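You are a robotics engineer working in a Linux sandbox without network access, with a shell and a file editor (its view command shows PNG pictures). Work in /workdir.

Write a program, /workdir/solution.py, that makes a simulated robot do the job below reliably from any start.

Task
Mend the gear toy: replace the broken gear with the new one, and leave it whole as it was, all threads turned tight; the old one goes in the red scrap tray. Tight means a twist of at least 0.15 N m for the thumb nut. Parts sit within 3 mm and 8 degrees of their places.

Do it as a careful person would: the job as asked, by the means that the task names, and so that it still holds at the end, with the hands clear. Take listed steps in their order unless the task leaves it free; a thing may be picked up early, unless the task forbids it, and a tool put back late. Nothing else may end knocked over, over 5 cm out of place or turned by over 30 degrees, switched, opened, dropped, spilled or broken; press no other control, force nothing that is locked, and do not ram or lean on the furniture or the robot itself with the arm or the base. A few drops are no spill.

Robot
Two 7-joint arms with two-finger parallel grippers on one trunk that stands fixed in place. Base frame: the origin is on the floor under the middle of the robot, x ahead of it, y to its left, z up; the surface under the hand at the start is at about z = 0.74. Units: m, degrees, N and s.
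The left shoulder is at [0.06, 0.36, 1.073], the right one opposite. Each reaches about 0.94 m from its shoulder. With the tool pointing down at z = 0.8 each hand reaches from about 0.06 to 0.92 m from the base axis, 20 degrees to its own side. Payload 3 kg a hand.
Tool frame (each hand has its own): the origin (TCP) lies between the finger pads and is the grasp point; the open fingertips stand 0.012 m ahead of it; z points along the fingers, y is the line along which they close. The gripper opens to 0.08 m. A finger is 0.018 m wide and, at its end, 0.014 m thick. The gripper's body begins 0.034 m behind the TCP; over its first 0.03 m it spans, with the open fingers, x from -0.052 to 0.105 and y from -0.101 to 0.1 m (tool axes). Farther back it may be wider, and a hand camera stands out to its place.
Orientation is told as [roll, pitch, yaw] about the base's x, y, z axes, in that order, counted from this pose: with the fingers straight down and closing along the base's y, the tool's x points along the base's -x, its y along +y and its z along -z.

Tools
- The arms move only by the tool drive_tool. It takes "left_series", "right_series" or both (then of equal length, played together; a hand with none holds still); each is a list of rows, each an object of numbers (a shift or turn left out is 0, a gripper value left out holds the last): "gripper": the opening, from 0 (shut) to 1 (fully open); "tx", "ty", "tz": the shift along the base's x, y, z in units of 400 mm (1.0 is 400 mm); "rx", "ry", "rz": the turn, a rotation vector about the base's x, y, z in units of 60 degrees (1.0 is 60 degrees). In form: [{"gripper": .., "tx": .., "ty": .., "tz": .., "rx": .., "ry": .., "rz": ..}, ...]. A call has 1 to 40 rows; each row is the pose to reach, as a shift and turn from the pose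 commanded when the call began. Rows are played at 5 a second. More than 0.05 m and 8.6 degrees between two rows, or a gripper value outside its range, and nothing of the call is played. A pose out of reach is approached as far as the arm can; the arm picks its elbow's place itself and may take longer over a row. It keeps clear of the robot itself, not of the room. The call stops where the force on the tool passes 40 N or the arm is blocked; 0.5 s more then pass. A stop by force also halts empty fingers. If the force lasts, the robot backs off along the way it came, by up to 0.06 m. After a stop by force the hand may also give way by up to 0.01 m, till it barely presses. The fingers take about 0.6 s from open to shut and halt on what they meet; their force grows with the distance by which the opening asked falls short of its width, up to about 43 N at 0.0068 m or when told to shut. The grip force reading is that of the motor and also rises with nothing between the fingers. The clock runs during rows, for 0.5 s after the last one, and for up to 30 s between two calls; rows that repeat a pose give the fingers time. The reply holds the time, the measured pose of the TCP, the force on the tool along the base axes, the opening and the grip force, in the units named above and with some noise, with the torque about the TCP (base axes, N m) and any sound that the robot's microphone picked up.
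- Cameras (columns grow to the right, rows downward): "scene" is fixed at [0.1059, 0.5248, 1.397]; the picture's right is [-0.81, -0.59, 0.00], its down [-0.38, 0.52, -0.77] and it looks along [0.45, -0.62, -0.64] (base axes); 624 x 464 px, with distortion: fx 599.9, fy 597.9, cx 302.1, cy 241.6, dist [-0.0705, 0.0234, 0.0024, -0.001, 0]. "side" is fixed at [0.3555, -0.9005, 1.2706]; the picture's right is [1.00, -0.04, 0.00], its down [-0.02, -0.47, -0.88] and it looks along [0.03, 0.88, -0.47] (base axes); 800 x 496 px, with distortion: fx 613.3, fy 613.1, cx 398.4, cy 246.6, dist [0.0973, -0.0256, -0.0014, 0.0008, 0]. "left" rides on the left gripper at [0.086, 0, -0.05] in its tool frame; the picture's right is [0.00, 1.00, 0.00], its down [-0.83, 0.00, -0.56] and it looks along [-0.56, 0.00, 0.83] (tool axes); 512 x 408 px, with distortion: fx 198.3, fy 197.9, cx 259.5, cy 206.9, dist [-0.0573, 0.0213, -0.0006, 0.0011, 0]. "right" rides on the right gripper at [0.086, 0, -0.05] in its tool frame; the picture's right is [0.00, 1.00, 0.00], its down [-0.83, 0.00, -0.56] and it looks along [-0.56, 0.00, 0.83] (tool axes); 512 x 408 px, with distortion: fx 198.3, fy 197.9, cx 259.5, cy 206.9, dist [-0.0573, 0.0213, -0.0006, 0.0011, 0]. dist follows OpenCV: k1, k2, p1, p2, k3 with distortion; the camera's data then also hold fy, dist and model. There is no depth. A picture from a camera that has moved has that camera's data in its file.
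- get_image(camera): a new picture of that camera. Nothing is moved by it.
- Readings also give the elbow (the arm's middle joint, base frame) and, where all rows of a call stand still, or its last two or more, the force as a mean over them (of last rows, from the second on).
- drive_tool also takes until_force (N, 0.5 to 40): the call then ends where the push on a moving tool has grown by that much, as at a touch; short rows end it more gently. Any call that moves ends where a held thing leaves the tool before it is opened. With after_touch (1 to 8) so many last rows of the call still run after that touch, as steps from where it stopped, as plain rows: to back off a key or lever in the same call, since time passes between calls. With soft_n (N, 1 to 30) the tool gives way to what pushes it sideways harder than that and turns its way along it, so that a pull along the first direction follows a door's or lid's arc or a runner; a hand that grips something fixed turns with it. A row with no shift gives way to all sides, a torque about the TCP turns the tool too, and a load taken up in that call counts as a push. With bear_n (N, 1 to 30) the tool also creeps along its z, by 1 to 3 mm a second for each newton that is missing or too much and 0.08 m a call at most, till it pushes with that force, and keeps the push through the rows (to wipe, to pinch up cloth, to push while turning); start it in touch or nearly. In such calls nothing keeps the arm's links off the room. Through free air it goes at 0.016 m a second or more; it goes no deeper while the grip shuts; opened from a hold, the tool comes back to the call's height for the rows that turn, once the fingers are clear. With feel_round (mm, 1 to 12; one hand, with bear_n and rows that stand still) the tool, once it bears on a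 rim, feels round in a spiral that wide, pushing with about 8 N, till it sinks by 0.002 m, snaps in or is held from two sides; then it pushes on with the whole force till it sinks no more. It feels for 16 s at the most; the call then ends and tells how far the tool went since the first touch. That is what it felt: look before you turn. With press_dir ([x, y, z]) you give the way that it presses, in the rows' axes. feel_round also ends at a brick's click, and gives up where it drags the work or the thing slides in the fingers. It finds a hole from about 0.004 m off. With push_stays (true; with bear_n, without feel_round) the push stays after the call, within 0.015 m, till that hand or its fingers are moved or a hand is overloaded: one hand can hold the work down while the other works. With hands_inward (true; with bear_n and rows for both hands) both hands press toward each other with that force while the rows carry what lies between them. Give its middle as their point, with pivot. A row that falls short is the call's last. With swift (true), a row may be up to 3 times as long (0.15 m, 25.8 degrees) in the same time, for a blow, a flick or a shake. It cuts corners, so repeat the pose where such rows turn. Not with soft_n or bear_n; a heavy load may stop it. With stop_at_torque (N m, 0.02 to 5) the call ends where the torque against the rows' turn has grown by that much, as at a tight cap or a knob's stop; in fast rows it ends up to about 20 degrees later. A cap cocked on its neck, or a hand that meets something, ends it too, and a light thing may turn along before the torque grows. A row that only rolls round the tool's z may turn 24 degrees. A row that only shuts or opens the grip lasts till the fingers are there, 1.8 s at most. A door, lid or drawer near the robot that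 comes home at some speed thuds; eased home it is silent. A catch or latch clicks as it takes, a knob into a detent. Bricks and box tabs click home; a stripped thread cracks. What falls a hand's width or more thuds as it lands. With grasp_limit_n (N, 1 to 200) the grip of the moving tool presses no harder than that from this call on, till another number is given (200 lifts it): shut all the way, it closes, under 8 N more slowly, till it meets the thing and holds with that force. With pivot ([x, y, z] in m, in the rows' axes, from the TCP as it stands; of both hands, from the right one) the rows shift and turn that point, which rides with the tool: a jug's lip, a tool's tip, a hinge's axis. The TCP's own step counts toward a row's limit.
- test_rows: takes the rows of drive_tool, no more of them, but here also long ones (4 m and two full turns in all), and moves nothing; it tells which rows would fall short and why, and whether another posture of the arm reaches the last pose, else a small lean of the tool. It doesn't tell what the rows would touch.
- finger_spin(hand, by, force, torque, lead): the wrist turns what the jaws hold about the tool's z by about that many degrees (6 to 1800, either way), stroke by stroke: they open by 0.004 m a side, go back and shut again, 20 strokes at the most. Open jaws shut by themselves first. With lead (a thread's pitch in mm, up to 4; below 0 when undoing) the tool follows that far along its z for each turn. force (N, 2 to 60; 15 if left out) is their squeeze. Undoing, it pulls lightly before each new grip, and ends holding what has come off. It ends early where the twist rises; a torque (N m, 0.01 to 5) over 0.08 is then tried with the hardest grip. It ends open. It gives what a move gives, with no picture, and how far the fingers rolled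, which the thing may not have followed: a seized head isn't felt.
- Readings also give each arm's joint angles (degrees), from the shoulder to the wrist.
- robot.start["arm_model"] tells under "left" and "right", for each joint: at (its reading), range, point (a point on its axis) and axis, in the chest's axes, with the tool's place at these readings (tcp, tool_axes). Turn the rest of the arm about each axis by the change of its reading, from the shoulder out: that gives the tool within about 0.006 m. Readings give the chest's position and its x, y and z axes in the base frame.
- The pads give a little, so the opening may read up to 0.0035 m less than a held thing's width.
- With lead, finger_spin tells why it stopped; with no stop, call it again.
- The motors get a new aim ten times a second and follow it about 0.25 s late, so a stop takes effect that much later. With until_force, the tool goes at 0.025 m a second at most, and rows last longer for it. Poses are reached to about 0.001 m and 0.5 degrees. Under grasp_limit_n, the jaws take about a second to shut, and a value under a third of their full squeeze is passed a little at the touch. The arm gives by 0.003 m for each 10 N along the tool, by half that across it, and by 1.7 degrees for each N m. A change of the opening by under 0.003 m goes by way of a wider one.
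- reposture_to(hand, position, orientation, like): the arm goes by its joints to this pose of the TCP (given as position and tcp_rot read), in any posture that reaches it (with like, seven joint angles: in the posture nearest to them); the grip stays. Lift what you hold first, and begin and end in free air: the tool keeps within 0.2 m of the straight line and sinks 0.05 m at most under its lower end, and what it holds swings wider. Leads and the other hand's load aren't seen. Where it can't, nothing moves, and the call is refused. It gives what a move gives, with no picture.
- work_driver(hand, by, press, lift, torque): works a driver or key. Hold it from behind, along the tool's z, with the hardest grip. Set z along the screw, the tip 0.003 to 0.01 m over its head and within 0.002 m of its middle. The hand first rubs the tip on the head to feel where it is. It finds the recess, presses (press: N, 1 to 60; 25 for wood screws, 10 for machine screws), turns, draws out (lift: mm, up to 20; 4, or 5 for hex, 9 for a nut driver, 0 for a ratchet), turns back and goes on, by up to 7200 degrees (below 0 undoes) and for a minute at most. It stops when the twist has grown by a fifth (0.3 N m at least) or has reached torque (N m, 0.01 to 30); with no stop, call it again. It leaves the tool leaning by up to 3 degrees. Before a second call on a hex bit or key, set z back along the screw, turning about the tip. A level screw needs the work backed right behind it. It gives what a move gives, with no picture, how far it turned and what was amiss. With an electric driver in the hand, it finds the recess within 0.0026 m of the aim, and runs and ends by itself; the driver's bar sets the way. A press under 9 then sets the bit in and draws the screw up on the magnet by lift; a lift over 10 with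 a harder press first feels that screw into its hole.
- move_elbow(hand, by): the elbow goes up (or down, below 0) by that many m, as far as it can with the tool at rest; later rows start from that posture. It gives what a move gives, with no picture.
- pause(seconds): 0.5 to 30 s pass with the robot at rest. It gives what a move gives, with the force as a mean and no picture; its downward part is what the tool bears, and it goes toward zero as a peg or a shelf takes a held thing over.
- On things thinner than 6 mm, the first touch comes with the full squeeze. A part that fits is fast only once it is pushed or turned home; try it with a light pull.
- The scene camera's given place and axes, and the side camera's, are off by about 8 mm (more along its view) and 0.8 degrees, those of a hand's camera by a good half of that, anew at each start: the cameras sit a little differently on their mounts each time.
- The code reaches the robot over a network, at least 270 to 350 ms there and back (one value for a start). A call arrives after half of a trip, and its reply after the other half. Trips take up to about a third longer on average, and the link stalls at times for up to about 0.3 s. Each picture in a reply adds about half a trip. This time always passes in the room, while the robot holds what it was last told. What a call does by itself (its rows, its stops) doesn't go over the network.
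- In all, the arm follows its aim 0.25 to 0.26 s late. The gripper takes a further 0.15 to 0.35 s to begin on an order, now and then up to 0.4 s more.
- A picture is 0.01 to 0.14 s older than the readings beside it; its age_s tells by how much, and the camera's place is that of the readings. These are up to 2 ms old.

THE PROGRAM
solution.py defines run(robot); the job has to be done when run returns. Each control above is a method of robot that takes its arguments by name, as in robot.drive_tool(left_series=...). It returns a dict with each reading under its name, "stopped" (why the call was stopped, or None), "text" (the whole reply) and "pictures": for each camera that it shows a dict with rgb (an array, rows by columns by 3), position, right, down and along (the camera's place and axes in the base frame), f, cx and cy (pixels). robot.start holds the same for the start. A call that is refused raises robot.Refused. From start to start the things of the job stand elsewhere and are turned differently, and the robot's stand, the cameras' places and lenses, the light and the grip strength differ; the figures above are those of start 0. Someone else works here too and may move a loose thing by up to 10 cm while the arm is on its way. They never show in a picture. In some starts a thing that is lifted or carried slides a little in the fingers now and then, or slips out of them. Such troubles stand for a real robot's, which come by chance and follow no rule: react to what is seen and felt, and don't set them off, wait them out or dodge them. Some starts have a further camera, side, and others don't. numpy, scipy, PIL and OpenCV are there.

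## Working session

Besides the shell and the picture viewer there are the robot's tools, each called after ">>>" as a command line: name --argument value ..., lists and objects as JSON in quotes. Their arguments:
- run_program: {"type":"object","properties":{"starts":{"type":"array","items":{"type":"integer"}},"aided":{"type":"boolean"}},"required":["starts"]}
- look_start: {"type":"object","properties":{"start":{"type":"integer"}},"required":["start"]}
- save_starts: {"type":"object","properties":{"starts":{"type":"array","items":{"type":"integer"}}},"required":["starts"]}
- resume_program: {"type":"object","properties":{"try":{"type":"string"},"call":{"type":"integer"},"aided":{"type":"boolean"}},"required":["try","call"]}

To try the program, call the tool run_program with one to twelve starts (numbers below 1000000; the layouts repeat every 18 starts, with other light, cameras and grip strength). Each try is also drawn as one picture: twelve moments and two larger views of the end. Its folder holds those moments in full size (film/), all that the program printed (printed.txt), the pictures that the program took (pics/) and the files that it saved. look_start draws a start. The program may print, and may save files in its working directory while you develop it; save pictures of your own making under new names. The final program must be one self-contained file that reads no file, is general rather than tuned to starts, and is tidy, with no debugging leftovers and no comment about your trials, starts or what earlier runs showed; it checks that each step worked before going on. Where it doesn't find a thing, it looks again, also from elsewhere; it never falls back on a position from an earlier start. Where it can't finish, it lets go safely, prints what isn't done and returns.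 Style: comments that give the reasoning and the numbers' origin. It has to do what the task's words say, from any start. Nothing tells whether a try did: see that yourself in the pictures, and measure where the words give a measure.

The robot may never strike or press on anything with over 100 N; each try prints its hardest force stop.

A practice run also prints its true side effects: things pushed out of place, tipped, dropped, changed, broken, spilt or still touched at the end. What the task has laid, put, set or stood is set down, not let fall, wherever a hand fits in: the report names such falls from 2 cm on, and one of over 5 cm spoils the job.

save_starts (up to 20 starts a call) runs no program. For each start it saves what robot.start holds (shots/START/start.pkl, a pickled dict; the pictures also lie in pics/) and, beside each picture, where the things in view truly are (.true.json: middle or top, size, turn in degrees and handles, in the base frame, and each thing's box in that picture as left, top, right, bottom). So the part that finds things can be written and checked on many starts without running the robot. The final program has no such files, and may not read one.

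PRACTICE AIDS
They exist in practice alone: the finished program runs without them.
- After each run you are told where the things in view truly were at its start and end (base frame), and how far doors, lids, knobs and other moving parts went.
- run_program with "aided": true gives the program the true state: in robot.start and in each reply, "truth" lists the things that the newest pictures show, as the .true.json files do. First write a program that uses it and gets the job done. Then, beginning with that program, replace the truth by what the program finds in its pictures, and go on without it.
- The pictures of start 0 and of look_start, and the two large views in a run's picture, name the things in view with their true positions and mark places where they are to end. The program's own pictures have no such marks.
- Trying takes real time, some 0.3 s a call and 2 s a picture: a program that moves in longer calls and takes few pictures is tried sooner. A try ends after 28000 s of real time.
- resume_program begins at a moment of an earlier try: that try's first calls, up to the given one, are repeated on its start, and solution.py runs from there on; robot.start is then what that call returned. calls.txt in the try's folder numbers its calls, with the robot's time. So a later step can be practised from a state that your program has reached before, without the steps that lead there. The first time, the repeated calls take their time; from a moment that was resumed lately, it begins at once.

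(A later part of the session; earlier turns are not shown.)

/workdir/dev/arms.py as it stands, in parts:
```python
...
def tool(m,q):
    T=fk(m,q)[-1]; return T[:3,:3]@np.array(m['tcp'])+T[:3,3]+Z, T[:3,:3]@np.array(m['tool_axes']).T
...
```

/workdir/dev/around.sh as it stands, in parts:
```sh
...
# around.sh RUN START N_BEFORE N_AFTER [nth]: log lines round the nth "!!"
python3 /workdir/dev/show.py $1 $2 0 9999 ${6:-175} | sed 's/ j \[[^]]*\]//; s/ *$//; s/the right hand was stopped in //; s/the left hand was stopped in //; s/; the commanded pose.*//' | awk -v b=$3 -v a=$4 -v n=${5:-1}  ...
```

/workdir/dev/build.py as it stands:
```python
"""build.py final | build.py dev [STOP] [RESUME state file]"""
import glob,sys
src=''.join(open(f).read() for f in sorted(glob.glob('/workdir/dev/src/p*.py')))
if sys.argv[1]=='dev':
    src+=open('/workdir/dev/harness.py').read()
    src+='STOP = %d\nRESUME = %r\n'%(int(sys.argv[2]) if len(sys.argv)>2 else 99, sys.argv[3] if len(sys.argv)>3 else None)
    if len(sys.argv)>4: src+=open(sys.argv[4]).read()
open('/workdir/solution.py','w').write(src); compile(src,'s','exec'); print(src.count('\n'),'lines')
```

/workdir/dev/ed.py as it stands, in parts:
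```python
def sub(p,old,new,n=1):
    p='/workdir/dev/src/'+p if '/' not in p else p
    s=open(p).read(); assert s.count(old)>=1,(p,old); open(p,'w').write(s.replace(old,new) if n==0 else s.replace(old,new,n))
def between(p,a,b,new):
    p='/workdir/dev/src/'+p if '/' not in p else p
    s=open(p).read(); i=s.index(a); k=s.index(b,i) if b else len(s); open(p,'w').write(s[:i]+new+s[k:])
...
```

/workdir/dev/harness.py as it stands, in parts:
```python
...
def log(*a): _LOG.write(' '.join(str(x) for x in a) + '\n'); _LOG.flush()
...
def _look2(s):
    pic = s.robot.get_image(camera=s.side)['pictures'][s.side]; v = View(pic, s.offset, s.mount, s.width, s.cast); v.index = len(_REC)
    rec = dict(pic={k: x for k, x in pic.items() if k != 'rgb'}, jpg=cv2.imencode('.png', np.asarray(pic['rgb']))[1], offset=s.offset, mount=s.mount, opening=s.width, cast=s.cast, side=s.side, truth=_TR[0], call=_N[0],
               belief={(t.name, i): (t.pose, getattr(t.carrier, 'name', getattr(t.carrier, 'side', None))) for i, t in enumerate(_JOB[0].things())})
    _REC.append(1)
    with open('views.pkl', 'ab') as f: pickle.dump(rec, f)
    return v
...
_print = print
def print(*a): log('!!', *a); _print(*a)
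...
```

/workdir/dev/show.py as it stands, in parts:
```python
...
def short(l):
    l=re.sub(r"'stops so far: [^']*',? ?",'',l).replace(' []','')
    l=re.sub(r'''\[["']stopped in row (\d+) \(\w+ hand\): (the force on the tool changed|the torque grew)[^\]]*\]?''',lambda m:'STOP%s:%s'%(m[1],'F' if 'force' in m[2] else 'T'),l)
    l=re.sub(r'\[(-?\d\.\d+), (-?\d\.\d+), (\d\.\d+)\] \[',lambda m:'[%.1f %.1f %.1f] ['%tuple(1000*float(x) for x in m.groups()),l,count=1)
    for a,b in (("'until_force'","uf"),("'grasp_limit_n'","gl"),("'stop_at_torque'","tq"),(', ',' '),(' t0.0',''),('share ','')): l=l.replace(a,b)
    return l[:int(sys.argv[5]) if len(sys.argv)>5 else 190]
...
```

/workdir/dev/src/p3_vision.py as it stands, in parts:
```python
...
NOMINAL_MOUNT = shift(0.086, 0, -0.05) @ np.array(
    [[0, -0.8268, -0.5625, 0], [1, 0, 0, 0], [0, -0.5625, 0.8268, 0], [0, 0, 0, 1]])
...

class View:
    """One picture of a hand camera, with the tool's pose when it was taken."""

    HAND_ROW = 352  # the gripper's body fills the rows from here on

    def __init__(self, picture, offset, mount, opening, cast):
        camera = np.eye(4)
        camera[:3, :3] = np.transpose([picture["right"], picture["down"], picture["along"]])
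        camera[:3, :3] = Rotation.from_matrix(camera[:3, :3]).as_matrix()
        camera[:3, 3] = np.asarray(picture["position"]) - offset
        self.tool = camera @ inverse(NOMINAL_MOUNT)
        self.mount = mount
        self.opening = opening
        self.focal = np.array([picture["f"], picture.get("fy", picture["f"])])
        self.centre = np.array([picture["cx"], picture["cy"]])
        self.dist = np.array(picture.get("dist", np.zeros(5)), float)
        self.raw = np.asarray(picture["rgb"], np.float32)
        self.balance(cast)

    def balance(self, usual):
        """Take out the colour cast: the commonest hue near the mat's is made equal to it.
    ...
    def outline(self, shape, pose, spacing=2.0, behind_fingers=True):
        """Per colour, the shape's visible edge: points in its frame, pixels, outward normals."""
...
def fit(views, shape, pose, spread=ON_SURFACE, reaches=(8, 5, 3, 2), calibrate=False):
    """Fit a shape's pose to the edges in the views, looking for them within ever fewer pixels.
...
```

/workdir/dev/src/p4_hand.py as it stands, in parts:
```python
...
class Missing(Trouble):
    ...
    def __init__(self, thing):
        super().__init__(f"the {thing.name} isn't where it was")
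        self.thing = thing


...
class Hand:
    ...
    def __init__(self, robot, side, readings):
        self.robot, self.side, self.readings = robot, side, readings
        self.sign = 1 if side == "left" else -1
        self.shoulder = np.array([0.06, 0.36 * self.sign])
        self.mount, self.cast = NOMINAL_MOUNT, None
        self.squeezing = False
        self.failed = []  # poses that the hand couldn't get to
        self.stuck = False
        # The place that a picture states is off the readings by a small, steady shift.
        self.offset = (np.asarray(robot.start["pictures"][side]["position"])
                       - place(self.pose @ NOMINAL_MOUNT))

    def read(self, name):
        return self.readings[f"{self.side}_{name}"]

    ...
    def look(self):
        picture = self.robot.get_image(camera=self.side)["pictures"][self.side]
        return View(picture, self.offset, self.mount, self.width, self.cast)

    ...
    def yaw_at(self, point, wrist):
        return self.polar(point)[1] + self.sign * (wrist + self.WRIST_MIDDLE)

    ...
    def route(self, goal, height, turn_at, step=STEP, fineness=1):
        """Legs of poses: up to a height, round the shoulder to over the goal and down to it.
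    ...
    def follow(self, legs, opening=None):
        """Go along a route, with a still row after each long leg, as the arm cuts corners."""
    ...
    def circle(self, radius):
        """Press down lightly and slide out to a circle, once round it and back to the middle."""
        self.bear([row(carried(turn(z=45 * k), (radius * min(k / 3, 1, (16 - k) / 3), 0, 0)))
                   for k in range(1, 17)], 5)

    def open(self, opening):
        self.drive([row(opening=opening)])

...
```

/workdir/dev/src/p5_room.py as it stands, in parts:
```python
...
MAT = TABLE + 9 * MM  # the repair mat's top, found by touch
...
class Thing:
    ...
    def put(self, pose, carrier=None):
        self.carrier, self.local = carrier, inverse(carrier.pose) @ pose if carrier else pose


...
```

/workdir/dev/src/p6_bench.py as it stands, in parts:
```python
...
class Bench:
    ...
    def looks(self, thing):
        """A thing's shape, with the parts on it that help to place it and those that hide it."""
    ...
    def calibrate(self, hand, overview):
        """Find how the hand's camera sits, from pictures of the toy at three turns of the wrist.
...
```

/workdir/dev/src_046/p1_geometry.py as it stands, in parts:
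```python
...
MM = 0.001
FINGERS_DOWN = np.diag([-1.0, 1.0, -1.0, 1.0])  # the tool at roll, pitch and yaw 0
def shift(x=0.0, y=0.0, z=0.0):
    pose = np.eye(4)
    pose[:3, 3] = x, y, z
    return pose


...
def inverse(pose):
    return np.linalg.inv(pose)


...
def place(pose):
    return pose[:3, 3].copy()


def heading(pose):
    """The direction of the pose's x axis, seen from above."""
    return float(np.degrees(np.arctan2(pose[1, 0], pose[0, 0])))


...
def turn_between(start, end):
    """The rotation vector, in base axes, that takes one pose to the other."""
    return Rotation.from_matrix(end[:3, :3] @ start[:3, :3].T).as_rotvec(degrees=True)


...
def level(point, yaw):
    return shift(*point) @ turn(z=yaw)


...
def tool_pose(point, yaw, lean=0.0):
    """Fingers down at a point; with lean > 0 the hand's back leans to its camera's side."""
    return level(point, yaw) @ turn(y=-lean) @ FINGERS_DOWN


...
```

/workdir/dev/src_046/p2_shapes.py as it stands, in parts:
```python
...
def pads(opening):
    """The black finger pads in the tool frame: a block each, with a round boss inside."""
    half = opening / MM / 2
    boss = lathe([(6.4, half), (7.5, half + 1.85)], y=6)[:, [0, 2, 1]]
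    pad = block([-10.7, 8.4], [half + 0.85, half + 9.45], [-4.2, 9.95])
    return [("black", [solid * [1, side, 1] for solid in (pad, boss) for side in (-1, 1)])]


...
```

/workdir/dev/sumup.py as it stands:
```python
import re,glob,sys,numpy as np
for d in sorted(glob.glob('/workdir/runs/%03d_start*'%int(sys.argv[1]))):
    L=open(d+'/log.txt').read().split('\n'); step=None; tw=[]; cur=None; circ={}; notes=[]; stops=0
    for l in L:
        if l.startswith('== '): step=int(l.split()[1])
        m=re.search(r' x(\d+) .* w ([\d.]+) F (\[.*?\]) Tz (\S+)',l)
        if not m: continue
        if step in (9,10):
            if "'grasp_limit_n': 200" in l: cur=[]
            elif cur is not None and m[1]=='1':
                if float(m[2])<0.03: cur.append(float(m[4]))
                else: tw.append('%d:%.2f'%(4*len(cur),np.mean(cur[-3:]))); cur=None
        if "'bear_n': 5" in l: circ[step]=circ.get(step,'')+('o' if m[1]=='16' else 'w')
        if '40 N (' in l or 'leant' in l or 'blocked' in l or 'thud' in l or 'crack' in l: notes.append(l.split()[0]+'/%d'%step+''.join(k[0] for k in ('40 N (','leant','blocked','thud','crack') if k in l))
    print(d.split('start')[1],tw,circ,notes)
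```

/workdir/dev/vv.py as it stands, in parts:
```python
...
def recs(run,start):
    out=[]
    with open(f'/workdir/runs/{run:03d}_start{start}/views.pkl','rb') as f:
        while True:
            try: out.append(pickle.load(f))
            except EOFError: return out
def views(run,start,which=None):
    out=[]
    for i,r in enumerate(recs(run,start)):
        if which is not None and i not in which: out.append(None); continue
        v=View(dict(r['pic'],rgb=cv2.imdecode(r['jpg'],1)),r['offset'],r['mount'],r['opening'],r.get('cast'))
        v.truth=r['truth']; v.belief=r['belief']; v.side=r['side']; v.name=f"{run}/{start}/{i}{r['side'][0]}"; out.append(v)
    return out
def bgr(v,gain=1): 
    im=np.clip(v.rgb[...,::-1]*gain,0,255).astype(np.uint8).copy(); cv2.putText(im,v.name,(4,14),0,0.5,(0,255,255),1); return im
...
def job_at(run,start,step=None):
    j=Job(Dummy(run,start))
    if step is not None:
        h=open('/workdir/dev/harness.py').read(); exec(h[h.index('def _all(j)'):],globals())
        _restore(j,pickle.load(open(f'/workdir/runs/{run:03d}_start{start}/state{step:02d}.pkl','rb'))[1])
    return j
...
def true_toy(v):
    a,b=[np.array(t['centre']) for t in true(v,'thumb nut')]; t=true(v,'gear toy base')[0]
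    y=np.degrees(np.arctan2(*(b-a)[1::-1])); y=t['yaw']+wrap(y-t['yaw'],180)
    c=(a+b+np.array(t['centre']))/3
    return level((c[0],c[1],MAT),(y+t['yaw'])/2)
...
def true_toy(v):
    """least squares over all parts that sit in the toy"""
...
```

```bash
cd /workdir; sed -n 1,22p runs/048_start204/log.txt | grep -v "^#[0-9]* [0-9]*s" | cut -c1-150; cat > /tmp/a.py <<'E'
exec(open('/workdir/dev/vv.py').read())
vs=views(48,204,range(8)); j=job_at(48,204,1); h=j.hands[0]; shape=j.looks(j.toy); ims=[]
for i in (5,6,7,0):
    v=vs[i]; v.mount=h.mount; v.balance(h.cast); print(v.cast, fit([v],shape,j.toy.pose,(0.1,0.1,0,0,0,0),(2,))[1])
    im=cv2.resize(bgr(v,1.3),None,fx=3,fy=3,interpolation=cv2.INTER_CUBIC)
    for col,p,px,n in v.outline(shape,j.toy.pose)+v.outline(pads(v.opening),v.tool,behind_fingers=False):
        for q in px: cv2.circle(im,tuple(((q+0.5)*3).astype(int)),1,(255,255,0),-1)
    ims.append(cv2.resize(im[:1056],(900,620)))
cv2.imwrite('dev/a.png',np.vstack([np.hstack(ims[:2]),np.hstack(ims[2:])]))
E
python3 /tmp/a.py
```

```text
== 0 find the things call 0 real 0 cpu 1
#2 pic0 left
#4 pic1 right
   recognise toy True (378.8 -9.7 749.0 y-84.8 t0.0)TRUE [0.38, -0.002] y-85.0 t0 z[0.749, 0.805]
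#7 pic2 right
#9 pic3 right
#12 pic4 right
   mount [ 1.08  0.84  0.28 -0.17  0.68  0.26] (380.8 -2.2 749.0 y-84.7 t0.0) TRUE [0.38, -0.002] y-85.0 t0 z[0.749, 0.805]
#15 pic5 left
#17 pic6 left
[-0.078  0.084] 0.5620282188778727
[-0.078  0.084] 0.7566645567642293
[-0.081  0.084] 0.8605155406959824
[-0.081  0.084] 0.6902909424047183
```

View /workdir/dev/a.png

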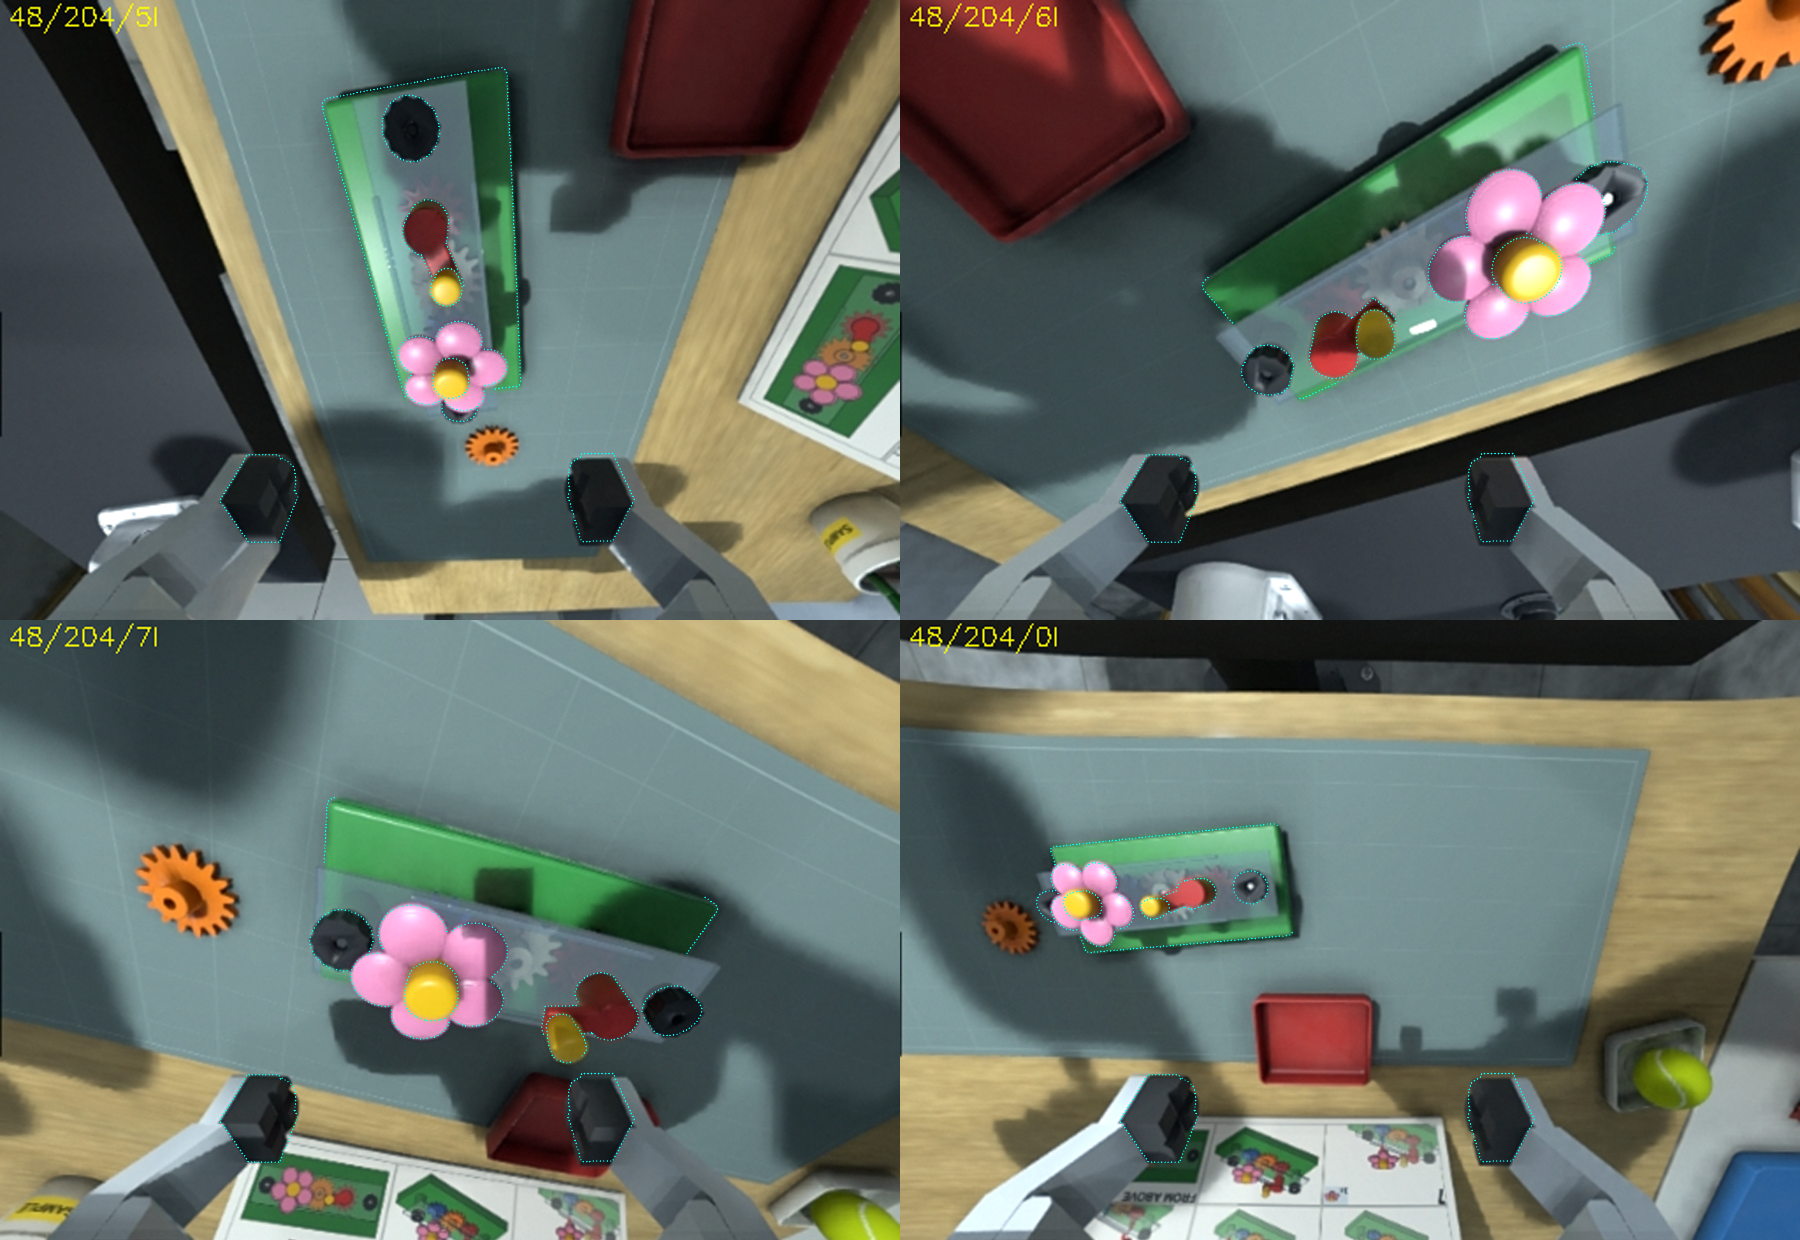

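```bash
cd /workdir; cat > /tmp/a.py <<'E'
exec(open('/workdir/dev/vv.py').read())
import re
vs=views(48,204); j=job_at(48,204,1); print([h.offset.round(4) for h in j.hands]); h=j.hands[0]; shape=j.looks(j.toy)
last={}
for l in open('runs/048_start204/log.txt'):
    m=re.match(r'#\d+ \d+s ([lr]) x\d+ (\[.*?\]) (\[.*?\]).* j (\[.*?\])',l)
    if m: last[m[1]]=(np.array(eval(m[2])),eval(m[3]),m[4])
    m=re.match(r'#\d+ pic(\d+) ([lr])',l)
    if m and m[2]=='l' and int(m[1])<30:
        v=vs[int(m[1])]; p,r,jj=last['l']; R=Rotation.from_euler('xyz',r,degrees=True).as_matrix()@FINGERS_DOWN[:3,:3]
        print(m[1],((place(v.tool)-p)*1000).round(1),np.degrees(Rotation.from_matrix(v.tool[:3,:3]@R.T).as_rotvec()).round(2),jj)
def mt(m): k=inverse(NOMINAL_MOUNT)@m; return np.round(np.r_[place(k)/MM,turn_between(np.eye(4),k)],2)
T=level((0.3805,-0.002,MAT),-84.8)
for i in (5,6,7,0):
    v=vs[i]; v.balance(h.cast); v.mount=h.mount
    p,s=fit([v],shape,T,(0.01,0.01,0,0,0,0.01),reaches=(14,10,7,5,4,3,2,2),calibrate=True); print(i,'%.2f'%s,mt(v.mount))
P=[vs[i] for i in (5,6,7,0)]
for v in P: v.mount=NOMINAL_MOUNT
p,s=fit(P,shape,T,(0.01,0.01,0,0,0,0.01),reaches=(20,14,10,7,5,4,3,2,2),calibrate=True); print('all fixed','%.2f'%s,mt(P[0].mount))
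p,s=fit(P,shape,T,reaches=(5,4,3,2,2),calibrate=True); print('all free','%.2f'%s,mt(P[0].mount),place(p),heading(p))
print(vs[5].focal,vs[5].centre,vs[5].dist)
E
python3 /tmp/a.py
```

```text
[array([-0.0043, -0.0009, -0.002 ]), array([-0.0001,  0.0014,  0.0002])]
0 [0.1 0.2 1.1] [-0.01 -0.06 -0.05] [15, -12, 11, 138, 21, 140]
5 [4.7 4.4 0.1] [-0.02  0.01 -0.05] [31, 1, 18, 139, -44, 139]
6 [ 8.2 -1.5 -0.3] [-0.06 -0.07 -0.13] [31, 2, 15, 146, -159, 139]
7 [ 0.7 -1.   0.1] [-0.09 -0.04 -0.1 ] [50, 12, 1, 134, 70, 137]
11 [ 3.9  4.3 -0.1] [-0.08 -0.07 -0.  ] [48, 3, -2, 146, -40, 138]
16 [ 2.8  3.1 -1.2] [-0.03  0.   -0.07] [52, 7, 0, 152, -70, 138]
17 [ 3.3  2.7 -1. ] [ 0.02 -0.04 -0.12] [-18, 19, 31, 151, -120, 135]
18 [ 2.8  3.3 -0.9] [-0.02 -0.07 -0.09] [-17, 12, 27, 154, -113, 137]
28 [5.  4.3 0.1] [-0.02 -0.03 -0.06] [6, 20, 39, 139, -31, 135]
29 [ 3.2  4.3 -0.3] [-0.03 -0.04 -0.12] [-3, 26, 27, 130, -32, 133]
5 0.79 [ 2.7   8.85  2.86  0.16  0.56 -0.59]
6 0.89 [ 7.94 11.48  3.87  0.07  0.68 -0.52]
7 0.94 [ 6.54  5.34 -0.49  0.2   0.89 -0.36]
0 0.77 [ 5.93  5.68 -0.16  0.1   0.76 -0.51]
all fixed 0.30 [ 7.41 13.07  3.1   1.05  0.23  0.27]
all free 0.88 [ 5.78  8.35  1.77  0.03  0.8  -0.68] [ 0.3846175  -0.00189165  0.749     ] -84.57807694633459
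[198.3 197.9] [259.5 206.9] [-0.0573  0.0213 -0.0006  0.0011  0.    ]
```

```bash
cd /workdir; cat > /tmp/a.py <<'E'
exec(open('/workdir/dev/vv.py').read())
import re
out=[]
for d in sorted(glob.glob('/workdir/runs/04[2568]_start*')):
    if not os.path.exists(d+'/state00.pkl'): continue
    run,s=int(os.path.basename(d)[:3]),int(d.split('start')[1]); R=recs(run,s); last={}; D={'l':[],'r':[]}
    for l in open(d+'/log.txt'):
        m=re.match(r'#\d+ \d+s ([lr]) x\d+ (\[.*?\]) (\[.*?\])',l)
        if m: last[m[1]]=(np.array(eval(m[2])),eval(m[3]))
        if 'reposture' in l: last={}
        m=re.match(r'#\d+ pic(\d+) ([lr])',l)
        if m and m[2] in last:
            p,r=last[m[2]]; T=shift(*p); T[:3,:3]=Rotation.from_euler('xyz',r,degrees=True).as_matrix()@FINGERS_DOWN[:3,:3]; pic=R[int(m[1])]['pic']
            C=np.transpose([pic['right'],pic['down'],pic['along']])
            D[m[2]].append((T[:3,:3],np.array(pic['position'])-place(T@NOMINAL_MOUNT),np.degrees(Rotation.from_matrix((T@NOMINAL_MOUNT)[:3,:3].T@C).as_rotvec())))
    for k,L in D.items():
        if len(L)<8: continue
        A=np.vstack([np.c_[np.eye(3),r] for r,_,_ in L]); b=np.concatenate([x for _,x,_ in L])*1000
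        x=np.linalg.lstsq(A,b,rcond=None)[0]; out.append((s,k=='l',*x,np.std(A@x-b),*np.mean([a for _,_,a in L],0)))
O=np.array(out); np.set_printoptions(suppress=True,linewidth=150)
print(len(O),'sd',O[:,2:].std(0).round(2),'\nmedian abs',np.median(abs(O[:,2:]),0).round(2))
print(O[np.abs(O[:,5:8]).max(1)>0.7].round(1)); print(O[:6].round(1))
E
python3 /tmp/a.py; grep -n "get_image" -A3 runs/048_start204/calls.txt | head -8 | cut -c1-200
```

```text
92 sd [0.74 0.72 0.4  0.47 0.09 0.47 0.03 0.03 0.04 0.04] 
median abs [0.66 0.69 0.27 0.2  0.04 0.39 0.21 0.02 0.02 0.03]
[[ 40.    0.   -0.9   0.5  -0.9   0.3   0.   -0.9   0.2  -0.   -0.    0.1]
 [ 43.    1.    0.4   1.   -0.2   0.2   0.1  -0.8   0.2   0.1  -0.1   0. ]
 [ 43.    0.   -0.9  -0.9  -0.9   0.2  -0.   -0.9   0.3   0.    0.    0.1]
 [ 47.    1.   -0.7   0.3  -0.5   0.1   0.1  -0.9   0.3   0.    0.1  -0.1]
 [ 50.    0.    0.6   0.8  -0.8   0.3  -0.1  -0.9   0.2   0.    0.    0. ]
 [ 52.    1.    0.6  -0.3  -0.2   0.1   0.   -0.7   0.2   0.    0.1  -0.1]
 [ 53.    1.    0.9   0.6  -0.5   0.1  -0.2  -1.1   0.2   0.    0.    0. ]
 [115.    1.    0.4  -0.5  -0.2   0.1  -0.1  -0.7   0.2  -0.    0.   -0. ]
 [122.    1.    0.3  -0.6  -0.4   0.3   0.   -0.8   0.3   0.    0.    0. ]
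 [124.    1.    1.1  -0.2  -0.2   0.1  -0.1  -0.8   0.2  -0.1  -0.    0. ]
 [119.    1.   -0.8  -0.3   1.3   0.3  -0.1   0.8   0.2   0.1  -0.1   0. ]
 [201.    0.   -0.8   0.7   0.    2.5   0.    1.4   0.2  -0.   -0.   -0. ]
 [204.    1.    0.1  -0.8   0.2   4.   -0.    2.3   0.2  -0.   -0.    0.1]
 [209.    1.   -0.5   0.5  -0.5   0.2   0.1  -1.2   0.3   0.    0.    0. ]
 [213.    1.   -0.5  -0.8  -0.3  -0.    0.2  -0.9   0.2  -0.    0.    0. ]]
[[36.   1.   0.6  0.7  0.5  0.2 -0.  -0.1  0.2  0.  -0.   0. ]
 [36.   0.  -1.1 -0.6 -0.3  0.2 -0.  -0.5  0.2 -0.   0.   0. ]
 [37.   1.   0.4 -0.5  0.8  0.1 -0.   0.2  0.2 -0.  -0.   0.1]
 [37.   0.  -0.1  1.  -0.1  0.2  0.  -0.2  0.2  0.  -0.1  0. ]
 [38.   1.  -0.3 -0.6  0.   0.2  0.  -0.5  0.2 -0.1 -0.   0. ]
 [38.   0.   0.5  0.7 -0.2  0.2  0.  -0.4  0.2  0.1 -0.   0. ]]
2:2 3.7 s get_image
3-3 7.3 s drive_tool
4:4 7.6 s get_image
5-5 14.5 s drive_tool
6-6 19.2 s drive_tool
7:7 19.5 s get_image
8-8 22.8 s drive_tool
9:9 23.1 s get_image
```

```bash
cd /workdir; cat > /tmp/e.py <<'E'
exec(open('/workdir/dev/ed.py').read())
between(V,"    def __init__(self, picture, offset, mount, opening, cast):","        self.mount = mount\n","""    def __init__(self, picture, tcp, mount, opening, cast):
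        # The picture tells the hand's turn more finely than the readings, but not its place.
        self.tool = camera_of(picture) @ inverse(NOMINAL_MOUNT)
        self.tool[:3, 3] = tcp
""")
sub(V,"class View:","""def camera_of(picture):
    \"\"\"The camera's pose as a picture states it.\"\"\"
    camera = shift(*picture["position"])
    axes = np.transpose([picture["right"], picture["down"], picture["along"]])
    camera[:3, :3] = Rotation.from_matrix(axes).as_matrix()
    return camera


class View:""")
between(H,"        # The place that a picture states is off","    def read(self","\n")
sub(H,"        self.mount, self.cast = NOMINAL_MOUNT, None\n","""        # How the camera sits and its colour cast; both are measured at the start of the job.
        self.mount, self.cast = inverse(self.pose) @ camera_of(robot.start["pictures"][side]), None
""")
sub(H,"View(picture, self.offset, self.mount","View(picture, place(self.pose), self.mount")
sub('/workdir/dev/harness.py',"View(pic, s.offset,","View(pic, place(s.pose),")
sub('/workdir/dev/harness.py',"offset=s.offset,","tcp=place(s.pose),")
sub('/workdir/dev/vv.py',"r['offset'],r['mount']","r['tcp'],r['mount']")
sub('/workdir/dev/vv.py',"            except EOFError: return out\n","""            except EOFError: break
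    if out and 'tcp' not in out[0]:
        import re
        last={}
        for l in open(f'/workdir/runs/{run:03d}_start{start}/log.txt'):
            m=re.match(r'#\\d+ (?:\\d+s|reposture) ([lr])\\w* (?:x\\d+ )?(\\[.*?\\])',l)
            if m: last[m[1]]=np.array(eval(m[2]))
            m=re.match(r'#\\d+ pic(\\d+) ([lr])',l)
            if m: r=out[int(m[1])]; r['old']=place(camera_of(r['pic'])@inverse(NOMINAL_MOUNT))-r['offset']; r['tcp']=last.get(m[2],r['old'])
    return out
""")
E
python3 /tmp/e.py; sed -n 28,42p dev/src/p4_hand.py; cat > /tmp/a.py <<'E'
exec(open('/workdir/dev/vv.py').read())
from multiprocessing import Pool
def one(a):
    run,s=a; R=recs(run,s); vs=views(run,s,range(8)); j=job_at(run,s); old=job_at(run,s,1); out=[]
    dev=np.array([r['old']-r['tcp'] for r in R])*1000
    j.toy.put(vs[2].belief[('toy',0)][0]); tt=true_toy(vs[2])
    for h,ov,idx in ((j.hands[1],1,(2,3,4)),(j.hands[0],0,(5,6,7))):
        it=iter([vs[i] for i in idx]); vs[ov].mount=h.mount
        def look(h=h,it=it): v=next(it); v.mount=h.mount; v.balance(None); return v
        h.look=look; j.travel=lambda *a,**k:None
        j.calibrate(h,vs[ov]); k=inverse(NOMINAL_MOUNT)@h.mount; out.append((j.toy.pose,k))
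    d=inverse(out[0][0])@out[1][0]; e=inverse(tt)@out[1][0]
    return s,'l-r',(place(d)[:2]*1000).round(1),'%.1f'%heading(d),'l-true',(place(e)[:2]*1000).round(1),'dev 50/max',np.median(np.linalg.norm(dev,axis=1)).round(1),np.linalg.norm(dev,axis=1).max().round(1),'mounts',*[(place(k)*1000).round().astype(int) for _,k in out]
with Pool(2) as p:
    for r in p.map(one,[(48,s) for s in (204,201,119,115,203,207,209,211,213,215)]+[(46,s) for s in (108,109,112,114)]): print(*r)
E
python3 /tmp/a.py
```

```text
    def __init__(self, robot, side, readings):
        self.robot, self.side, self.readings = robot, side, readings
        self.sign = 1 if side == "left" else -1
        self.shoulder = np.array([0.06, 0.36 * self.sign])
        # How the camera sits and its colour cast; both are measured at the start of the job.
        self.mount, self.cast = inverse(self.pose) @ camera_of(robot.start["pictures"][side]), None
        self.squeezing = False
        self.failed = []  # poses that the hand couldn't get to
        self.stuck = False

    def read(self, name):
        return self.readings[f"{self.side}_{name}"]

    @property
204 l-r [ 0.3 -0.4] 0.2 l-true [0.4 0. ] dev 50/max 4.2 8.6 mounts [1 1 0] [6 6 0]
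201 l-r [ 0.5 -0.3] 0.0 l-true [ 0.3 -0.5] dev 50/max 2.8 5.0 mounts [ 2  6 -1] [-4  0 -3]
119 l-r [ 0.1 -0.1] 0.0 l-true [-0.1 -0.2] dev 50/max 0.5 1.2 mounts [2 1 2] [-1  5 -5]
115 l-r [-0.  -0.2] 0.0 l-true [ 0.2 -0.2] dev 50/max 0.5 1.1 mounts [1 3 1] [ 1  3 -4]
203 l-r [0.4 0. ] 0.2 l-true [ 0.6 -0.1] dev 50/max 0.4 1.1 mounts [ 1 -1 10] [ 0 -3  0]
207 l-r [-0.1 -0.2] 0.1 l-true [ 0.  -0.2] dev 50/max 0.5 1.5 mounts [4 1 4] [ 0 -3  1]
209 l-r [ 0.2 -0.1] 0.2 l-true [0.1 0.2] dev 50/max 0.6 1.3 mounts [ 1  3 -4] [-1 -3  6]
211 l-r [ 0.3 -0.2] 0.1 l-true [ 0.2 -0.3] dev 50/max 0.4 1.1 mounts [4 1 2] [ 2  1 -1]
213 l-r [ 0.3 -0.1] 0.1 l-true [ 0.7 -0.3] dev 50/max 0.6 1.4 mounts [ 2 -1 -7] [ 1 -4  4]
215 l-r [-0.2 -0.2] 0.2 l-true [ 0.2 -0.2] dev 50/max 0.4 1.1 mounts [ 6 -2 -6] [-3  1  7]
108 l-r [-0.2 -0.5] -0.0 l-true [-0.  -0.6] dev 50/max 0.5 1.2 mounts [-2 -3 -3] [ 4 -7 12]
109 l-r [0.1 0.1] 0.1 l-true [-0.   0.2] dev 50/max 0.7 1.1 mounts [-2 -2  4] [-1  2 -1]
112 l-r [ 0.2 -0.2] 0.2 l-true [ 0.4 -0.2] dev 50/max 0.5 1.1 mounts [-3  1 -3] [-1  2 -3]
114 l-r [ 0.1 -0.1] 0.3 l-true [0.  0.2] dev 50/max 0.5 0.8 mounts [4 3 9] [-4  3 -4]
```

```bash
cd /workdir; cat > dev/x_creep.py <<'E'

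def HOOK(job, index):
    h = job.hands[0]; rng = np.random.default_rng(1); out = []
    for k in range(14):
        p = (0.45 + rng.uniform(-.06, .06), 0.1 + rng.uniform(-.1, .1), 0.92 + rng.uniform(-.03, .03))
        h.follow(h.route(tool_pose(p, h.yaw_at(p, rng.uniform(-100, 100))), 0.97, 0.5))
        a = h.pose; rep = h.robot.get_image(camera='left')
        if k == 0: _print(list(rep))
        c = camera_of(rep['pictures']['left']) @ inverse(NOMINAL_MOUNT)
        h.readings.update(h.robot.pause(seconds=0.5)); b = h.pose
        out.append(np.r_[place(b) - place(a), place(c) - place(a), place(c) - place(b)] * 1000)
    _print('sd: later-reading, pic-reading, pic-later', np.std(out, 0).round(2), np.abs(np.array(out)[:, :3]).max(0).round(1))
    return True
E
python3 dev/build.py dev 99 "" dev/x_creep.py
```

```text
2052 lines
```

>>> resume_program --try "048_start119" --call 1

```text
start 119: the program crashed; ended at 4 s after 0 calls; force stops 0; side effects: none; picture: runs/049_start119/film.png
truly, at the start (base frame, m): gear toy base middle [0.369, -0.26, 0.777], turned -83.0 degrees; crank gear middle [0.364, -0.218, 0.788], turned -68.0 degrees; flower gear middle [0.374, -0.302, 0.788], turned -68.0 degrees; new gear middle [0.409, -0.061, 0.759], turned 70.0 degrees; gear cover middle [0.369, -0.26, 0.795], turned -83.0 degrees; thumb nut middle [0.359, -0.177, 0.801], turned -83.0 degrees; thumb nut middle [0.379, -0.343, 0.801], turned -83.0 degrees; crank middle [0.368, -0.228, 0.819], turned -68.0 degrees; flower wheel middle [0.375, -0.303, 0.816], turned -68.0 degrees; broken gear middle [0.372, -0.26, 0.778], turned -83.0 degrees; scrap top [0.523, -0.075, 0.753], turned -113.0 degrees; repair board middle [0.415, -0.135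, 0.744], turned -92.0 degrees; red scrap tray middle [0.523, -0.075, 0.761], turned -113.0 degrees; gear toy leaflet middle [0.749, -0.126, 0.873], turned -90.0 degrees
truly, at the end (base frame, m): gear toy base middle [0.369, -0.26, 0.777], turned -83.0 degrees; crank gear middle [0.364, -0.218, 0.788], turned -68.0 degrees; flower gear middle [0.374, -0.302, 0.788], turned -68.0 degrees; new gear middle [0.409, -0.061, 0.759], turned 70.0 degrees; gear cover middle [0.369, -0.26, 0.795], turned -83.0 degrees; thumb nut middle [0.359, -0.177, 0.801], turned -83.0 degrees; thumb nut middle [0.379, -0.343, 0.801], turned -83.0 degrees; crank middle [0.368, -0.228, 0.819], turned -68.0 degrees; flower wheel middle [0.375, -0.303, 0.816], turned -68.0 degrees; broken gear middle [0.372, -0.26, 0.778], turned -83.0 degrees; scrap top [0.523, -0.075, 0.753], turned -113.0 degrees; tennis ball middle [0.462, 0.369, 0.777], turned 94.0 degrees; white odds dish middle [0.462, 0.369, 0.751], turned -85.0 degrees; red scrap tray middle [0.523, -0.075, 0.761], turned -113.0 degrees; repair board middle [0.415, -0.135, 0.744], turned -92.0 degrees
Traceback (most recent call last):
  File "solution.py", line 2005, in run
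    fresh = Job(R); _JOB[0] = fresh
  File "solution.py", line 1019, in __init__
    self.hands = [Hand(robot, side, readings) for side in ("left", "right")]
                  ~~~~^^^^^^^^^^^^^^^^^^^^^^^
  File "solution.py", line 626, in __init__
    self.mount, self.cast = inverse(self.pose) @ camera_of(robot.start["pictures"][side]), None
                                                           ~~~~~~~~~~~~~~~~~~~~~~~^^^^^^
KeyError: 'left'
```

>>> run_program --starts '[119]' --aided true

```text
start 119: the program ran to its end; ended at 84 s after 44 calls; force stops 0; side effects: none; picture: runs/050_start119/film.png
truly, at the start (base frame, m): gear toy base middle [0.369, -0.26, 0.777], turned -83.0 degrees; crank gear middle [0.364, -0.218, 0.788], turned -68.0 degrees; flower gear middle [0.374, -0.302, 0.788], turned -68.0 degrees; new gear middle [0.409, -0.061, 0.759], turned 70.0 degrees; gear cover middle [0.369, -0.26, 0.795], turned -83.0 degrees; thumb nut middle [0.359, -0.177, 0.801], turned -83.0 degrees; thumb nut middle [0.379, -0.343, 0.801], turned -83.0 degrees; crank middle [0.368, -0.228, 0.819], turned -68.0 degrees; flower wheel middle [0.375, -0.303, 0.816], turned -68.0 degrees; broken gear middle [0.372, -0.26, 0.778], turned -83.0 degrees; scrap top [0.523, -0.075, 0.753], turned -113.0 degrees; repair board middle [0.415, -0.135, 0.744], turned -92.0 degrees; red scrap tray middle [0.523, -0.075, 0.761], turned -113.0 degrees; gear toy leaflet middle [0.749, -0.126, 0.873], turned -90.0 degrees
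truly, at the end (base frame, m): gear toy base middle [0.369, -0.26, 0.777], turned -83.0 degrees; crank gear middle [0.364, -0.218, 0.788], turned -68.0 degrees; flower gear middle [0.374, -0.302, 0.788], turned -68.0 degrees; new gear middle [0.409, -0.061, 0.759], turned 70.0 degrees; gear cover middle [0.369, -0.26, 0.795], turned -83.0 degrees; thumb nut middle [0.359, -0.177, 0.801], turned -83.0 degrees; thumb nut middle [0.379, -0.343, 0.801], turned -83.0 degrees; crank middle [0.368, -0.228, 0.819], turned -68.0 degrees; flower wheel middle [0.375, -0.303, 0.816], turned -68.0 degrees; broken gear middle [0.372, -0.26, 0.778], turned -83.0 degrees; scrap top [0.523, -0.075, 0.753], turned -113.0 degrees; tennis ball middle [0.462, 0.369, 0.777], turned 94.0 degrees; white odds dish middle [0.462, 0.369, 0.751], turned -85.0 degrees; red scrap tray middle [0.523, -0.075, 0.761], turned -113.0 degrees; repair board middle [0.415, -0.135, 0.744], turned -92.0 degrees; gear toy leaflet middle [0.749, -0.126, 0.873], turned -90.0 degrees
['stopped', 'text', 'taken', 'truth', 'pictures']
sd: later-reading, pic-reading, pic-later [0.11 0.17 0.12 0.25 0.32 0.16 0.21 0.24 0.14] [0.2 0.5 0.2]
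DONE 83.5 real 61 cpu 1 mem 100
```

```bash
cd /workdir; python3 dev/sumup.py 48 | cut -c1-200; F="s/ j \[[^]]*\]//; s/ Tz [-0-9.]*//; s/,//g; s/the [a-z]* hand was stopped in //; s/; the commanded pose.*//; s/.\"stopped in row.*/STOP/; s/'until_force'/uf/"; echo 207; awk '/^== 11/,/^== 12/' runs/048_start207/log.txt | sed "$F" | cut -c1-150 | tail -14; echo 215; grep -B5 -A1 '^!! Try' runs/048_start215/log.txt | sed "$F" | cut -c1-190; echo 211;  grep  'new gear' runs/048_start211/log.txt | sed "$F" | cut -c1-160
```

```text
115 ['32:0.29', '60:0.30'] {7: 'o', 10: 'o'} []
119 ['52:0.26', '32:0.26'] {9: 'o', 10: 'o'} []
201 ['40:0.28', '48:0.28'] {7: 'o', 8: 'o', 10: 'o', 12: 'oooo'} []
203 ['36:0.27', '44:0.26'] {7: 'o'} []
204 ['36:0.30', '28:0.29'] {9: 'oooooo', 10: 'o', 11: 'oooooooooooooooo'} []
207 ['60:0.32', '36:0.28'] {} []
209 ['56:0.30', '28:0.26'] {7: 'o', 8: 'o'} []
211 ['72:0.30', '40:0.33'] {7: 'o', 8: 'oo'} []
213 ['28:0.30', '40:0.28'] {8: 'o', 10: 'oo', 11: 'o'} []
215 ['52:0.28', '32:0.32'] {} []
207
#387 880s l x3 [0.4648 -0.1876 0.851] [0.0 -1.8 -50.7] w 0.0205 F [0.6 0.3 -0.5] {uf: 6} 
#388 881s l x3 [0.4648 -0.1876 0.8444] [0.0 -1.8 -51.3] w 0.0205 F [-0.4 -0.1 0.0] {uf: 6} 
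#389 882s l x2 [0.4649 -0.1876 0.8417] [0.0 -1.8 -51.2] w 0.0205 F [0.0 0.6 -1.1] {uf: 6} 
#390 885s l x9 [0.4646 -0.1873 0.833] [0.0 -1.8 -51.2] w 0.0205 F [-0.7 0.1 0.4] {uf: 4} STOP
#391 887s l x14 [0.4654 -0.1879 0.8318] [-0.4 -2.4 -50.8] w 0.0208 F [-1.9 2.8 2.6] {uf: 18} STOP
#392 889s l x7 [0.4644 -0.1873 0.8368] [-0.3 -1.7 -50.8] w 0.0208 F [-1.0 -0.3 0.6] {uf: 2} 
#393 893s l x14 [0.4654 -0.1879 0.8306] [-0.2 -2.1 -50.8] w 0.0206 F [0.3 0.0 3.9] {uf: 25} STOP
#394 894s l x7 [0.4652 -0.187 0.8316] [-0.2 -2.1 -50.8] w 0.0206 F [-0.4 0.3 1.3] {uf: 2} STOP
#395 896s l x7 [0.4651 -0.1876 0.8306] [-0.1 -2.0 -50.8] w 0.0206 F [-0.2 0.2 1.7] {uf: 8} STOP
#396 898s l x1 [0.4651 -0.1877 0.8306] [-0.1 -2.0 -50.8] w 0.0373 F [-0.24 0.24 0.06]  
#397 899s l x4 [0.465 -0.1871 0.8748] [-0.1 -2.0 -50.8] w 0.0373 F [-0.9 -0.2 -0.2]  
#398 pic43 left
   measure toy True 0.56 (477.6 -226.3 749.0 y-70.6 t0.0) change (-0.2 -0.1 0.0 y-0.1 t0.0) TRUE [0.477 -0.226] y-71.0 t0 z[0.749 0.805]
== 12 push the flower wheel home call 398 real 1323 cpu 34
215
== 10 screw a thumb nut tight call 324 real 1113 cpu 64
   grip thumb nut right lean part -0 world -0 h 10 w 25 resid 0 awk 0.1
#325 751s r x17 [0.4269 -0.3248 0.8104] [-0.2 0.5 102.3] w 0.0413 F [-0.1 0.3 1.5]  
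#326 pic39 right
   measure thumb nut False 0.00 (426.0 -325.0 749.0 y-77.8 t0.0) change (0.0 0.0 0.0 y-0.0 t0.0) TRUE [0.38 -0.272] y47.0 t0 z[0.749 0.763]
!! Trying again: the thumb nut isn't where it was.
#327 753s r x5 [0.4263 -0.3241 0.8785] [-0.2 0.4 102.3] w 0.0413 F [0.7 0.4 -0.4]  
--
#413 937s r x2 [0.5633 -0.3376 0.788] [-0.1 0.0 132.3] w 0.0374 F [0.2 -0.8 0.3] {uf: 6} 
#414 938s r x2 [0.5624 -0.3369 0.788] [-0.1 0.0 132.3] w 0.0374 F [0.7 -0.1 0.7] {uf: 6} 
#415 940s r x2 [0.5623 -0.3369 0.788] [-0.1 0.0 132.3] w 0.0199 F [-0.06 0.02 -0.03] {'grasp_limit_n': 25} 
#416 942s r x5 [0.5623 -0.337 0.8051] [-0.1 0.0 132.3] w 0.0199 F [0.4 -0.7 0.1] {uf: 3} 
#417 945s r x19 [0.5231 -0.2294 0.8724] [0.3 0.3 145.8] w 0.0 F [0.6 0.4 -0.1]  ['stopped in row 11 (right hand): the held thing left the tool
!! Trying again: something slipped out of the right hand.
#418 947s r x4 [0.523 -0.2294 0.8724] [0.3 0.2 145.7] w 0.0 F [-0.1 -0.18 0.02]  
211
   lie new gear 0.68 0.69 0.70 0.68 0.29 0.69 0.68 -> 0.76 (593.6 -359.1 749.0 y2.3 t0.0) near (593.9 -359.3 749.0 y1.5 t0.0) TRUE [0.594 -0.359] y2.0 t0 z[0.74
   recognise new gear True (593.6 -359.1 749.0 y2.3 t0.0)TRUE [0.594 -0.359] y2.0 t0 z[0.749 0.769]
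== 7 fit the new gear call 219 real 720 cpu 29
   grip new gear right lean part -0 world -0 h 14 w 17 resid 0 awk 0.0
   measure new gear True 0.04 0.77 0.06 0.05 (551.2 -327.2 749.0 y0.9 t0.0) change (-41.1 33.6 0.0 y-1.4 t0.0) TRUE [0.547 -0.325] y2.0 t0 z[0.749 0.77]
!! Trying again: the new gear has been moved.
   grip new gear right lean part -0 world -0 h 14 w 17 resid 0 awk 0.8
   measure new gear True 0.14 0.75 0.05 0.05 (539.0 -318.3 749.0 y1.3 t0.0) change (-12.1 9.1 0.0 y0.4 t0.0) TRUE [0.539 -0.319] y1.0 t0 z[0.749 0.769]
!! Trying again: the new gear has been moved.
   grip new gear right lean part -0 world -0 h 14 w 17 resid 0 awk 5.5
   measure new gear True 0.51 (538.8 -318.3 749.0 y0.8 t0.0) change (-0.2 -0.0 0.0 y-0.6 t0.0) TRUE [0.539 -0.319] y1.0 t0 z[0.749 0.769]
   hold new gear share 0.91 in tool [ 0.6  0.  20.2] was [-0.2  0.  20.6] turned [-0.   0.3 -0.1] (435.9 -205.1 809.6 y-79.6 t0.5) TRUE [0.436 -0.205] y-79.0 t1
   measure new gear True 0.62 (435.7 -202.7 768.0 y-79.4 t0.0) change (-0.0 -0.1 0.0 y0.4 t0.0) TRUE [0.436 -0.203] y-79.0 t0 z[0.768 0.788]
```

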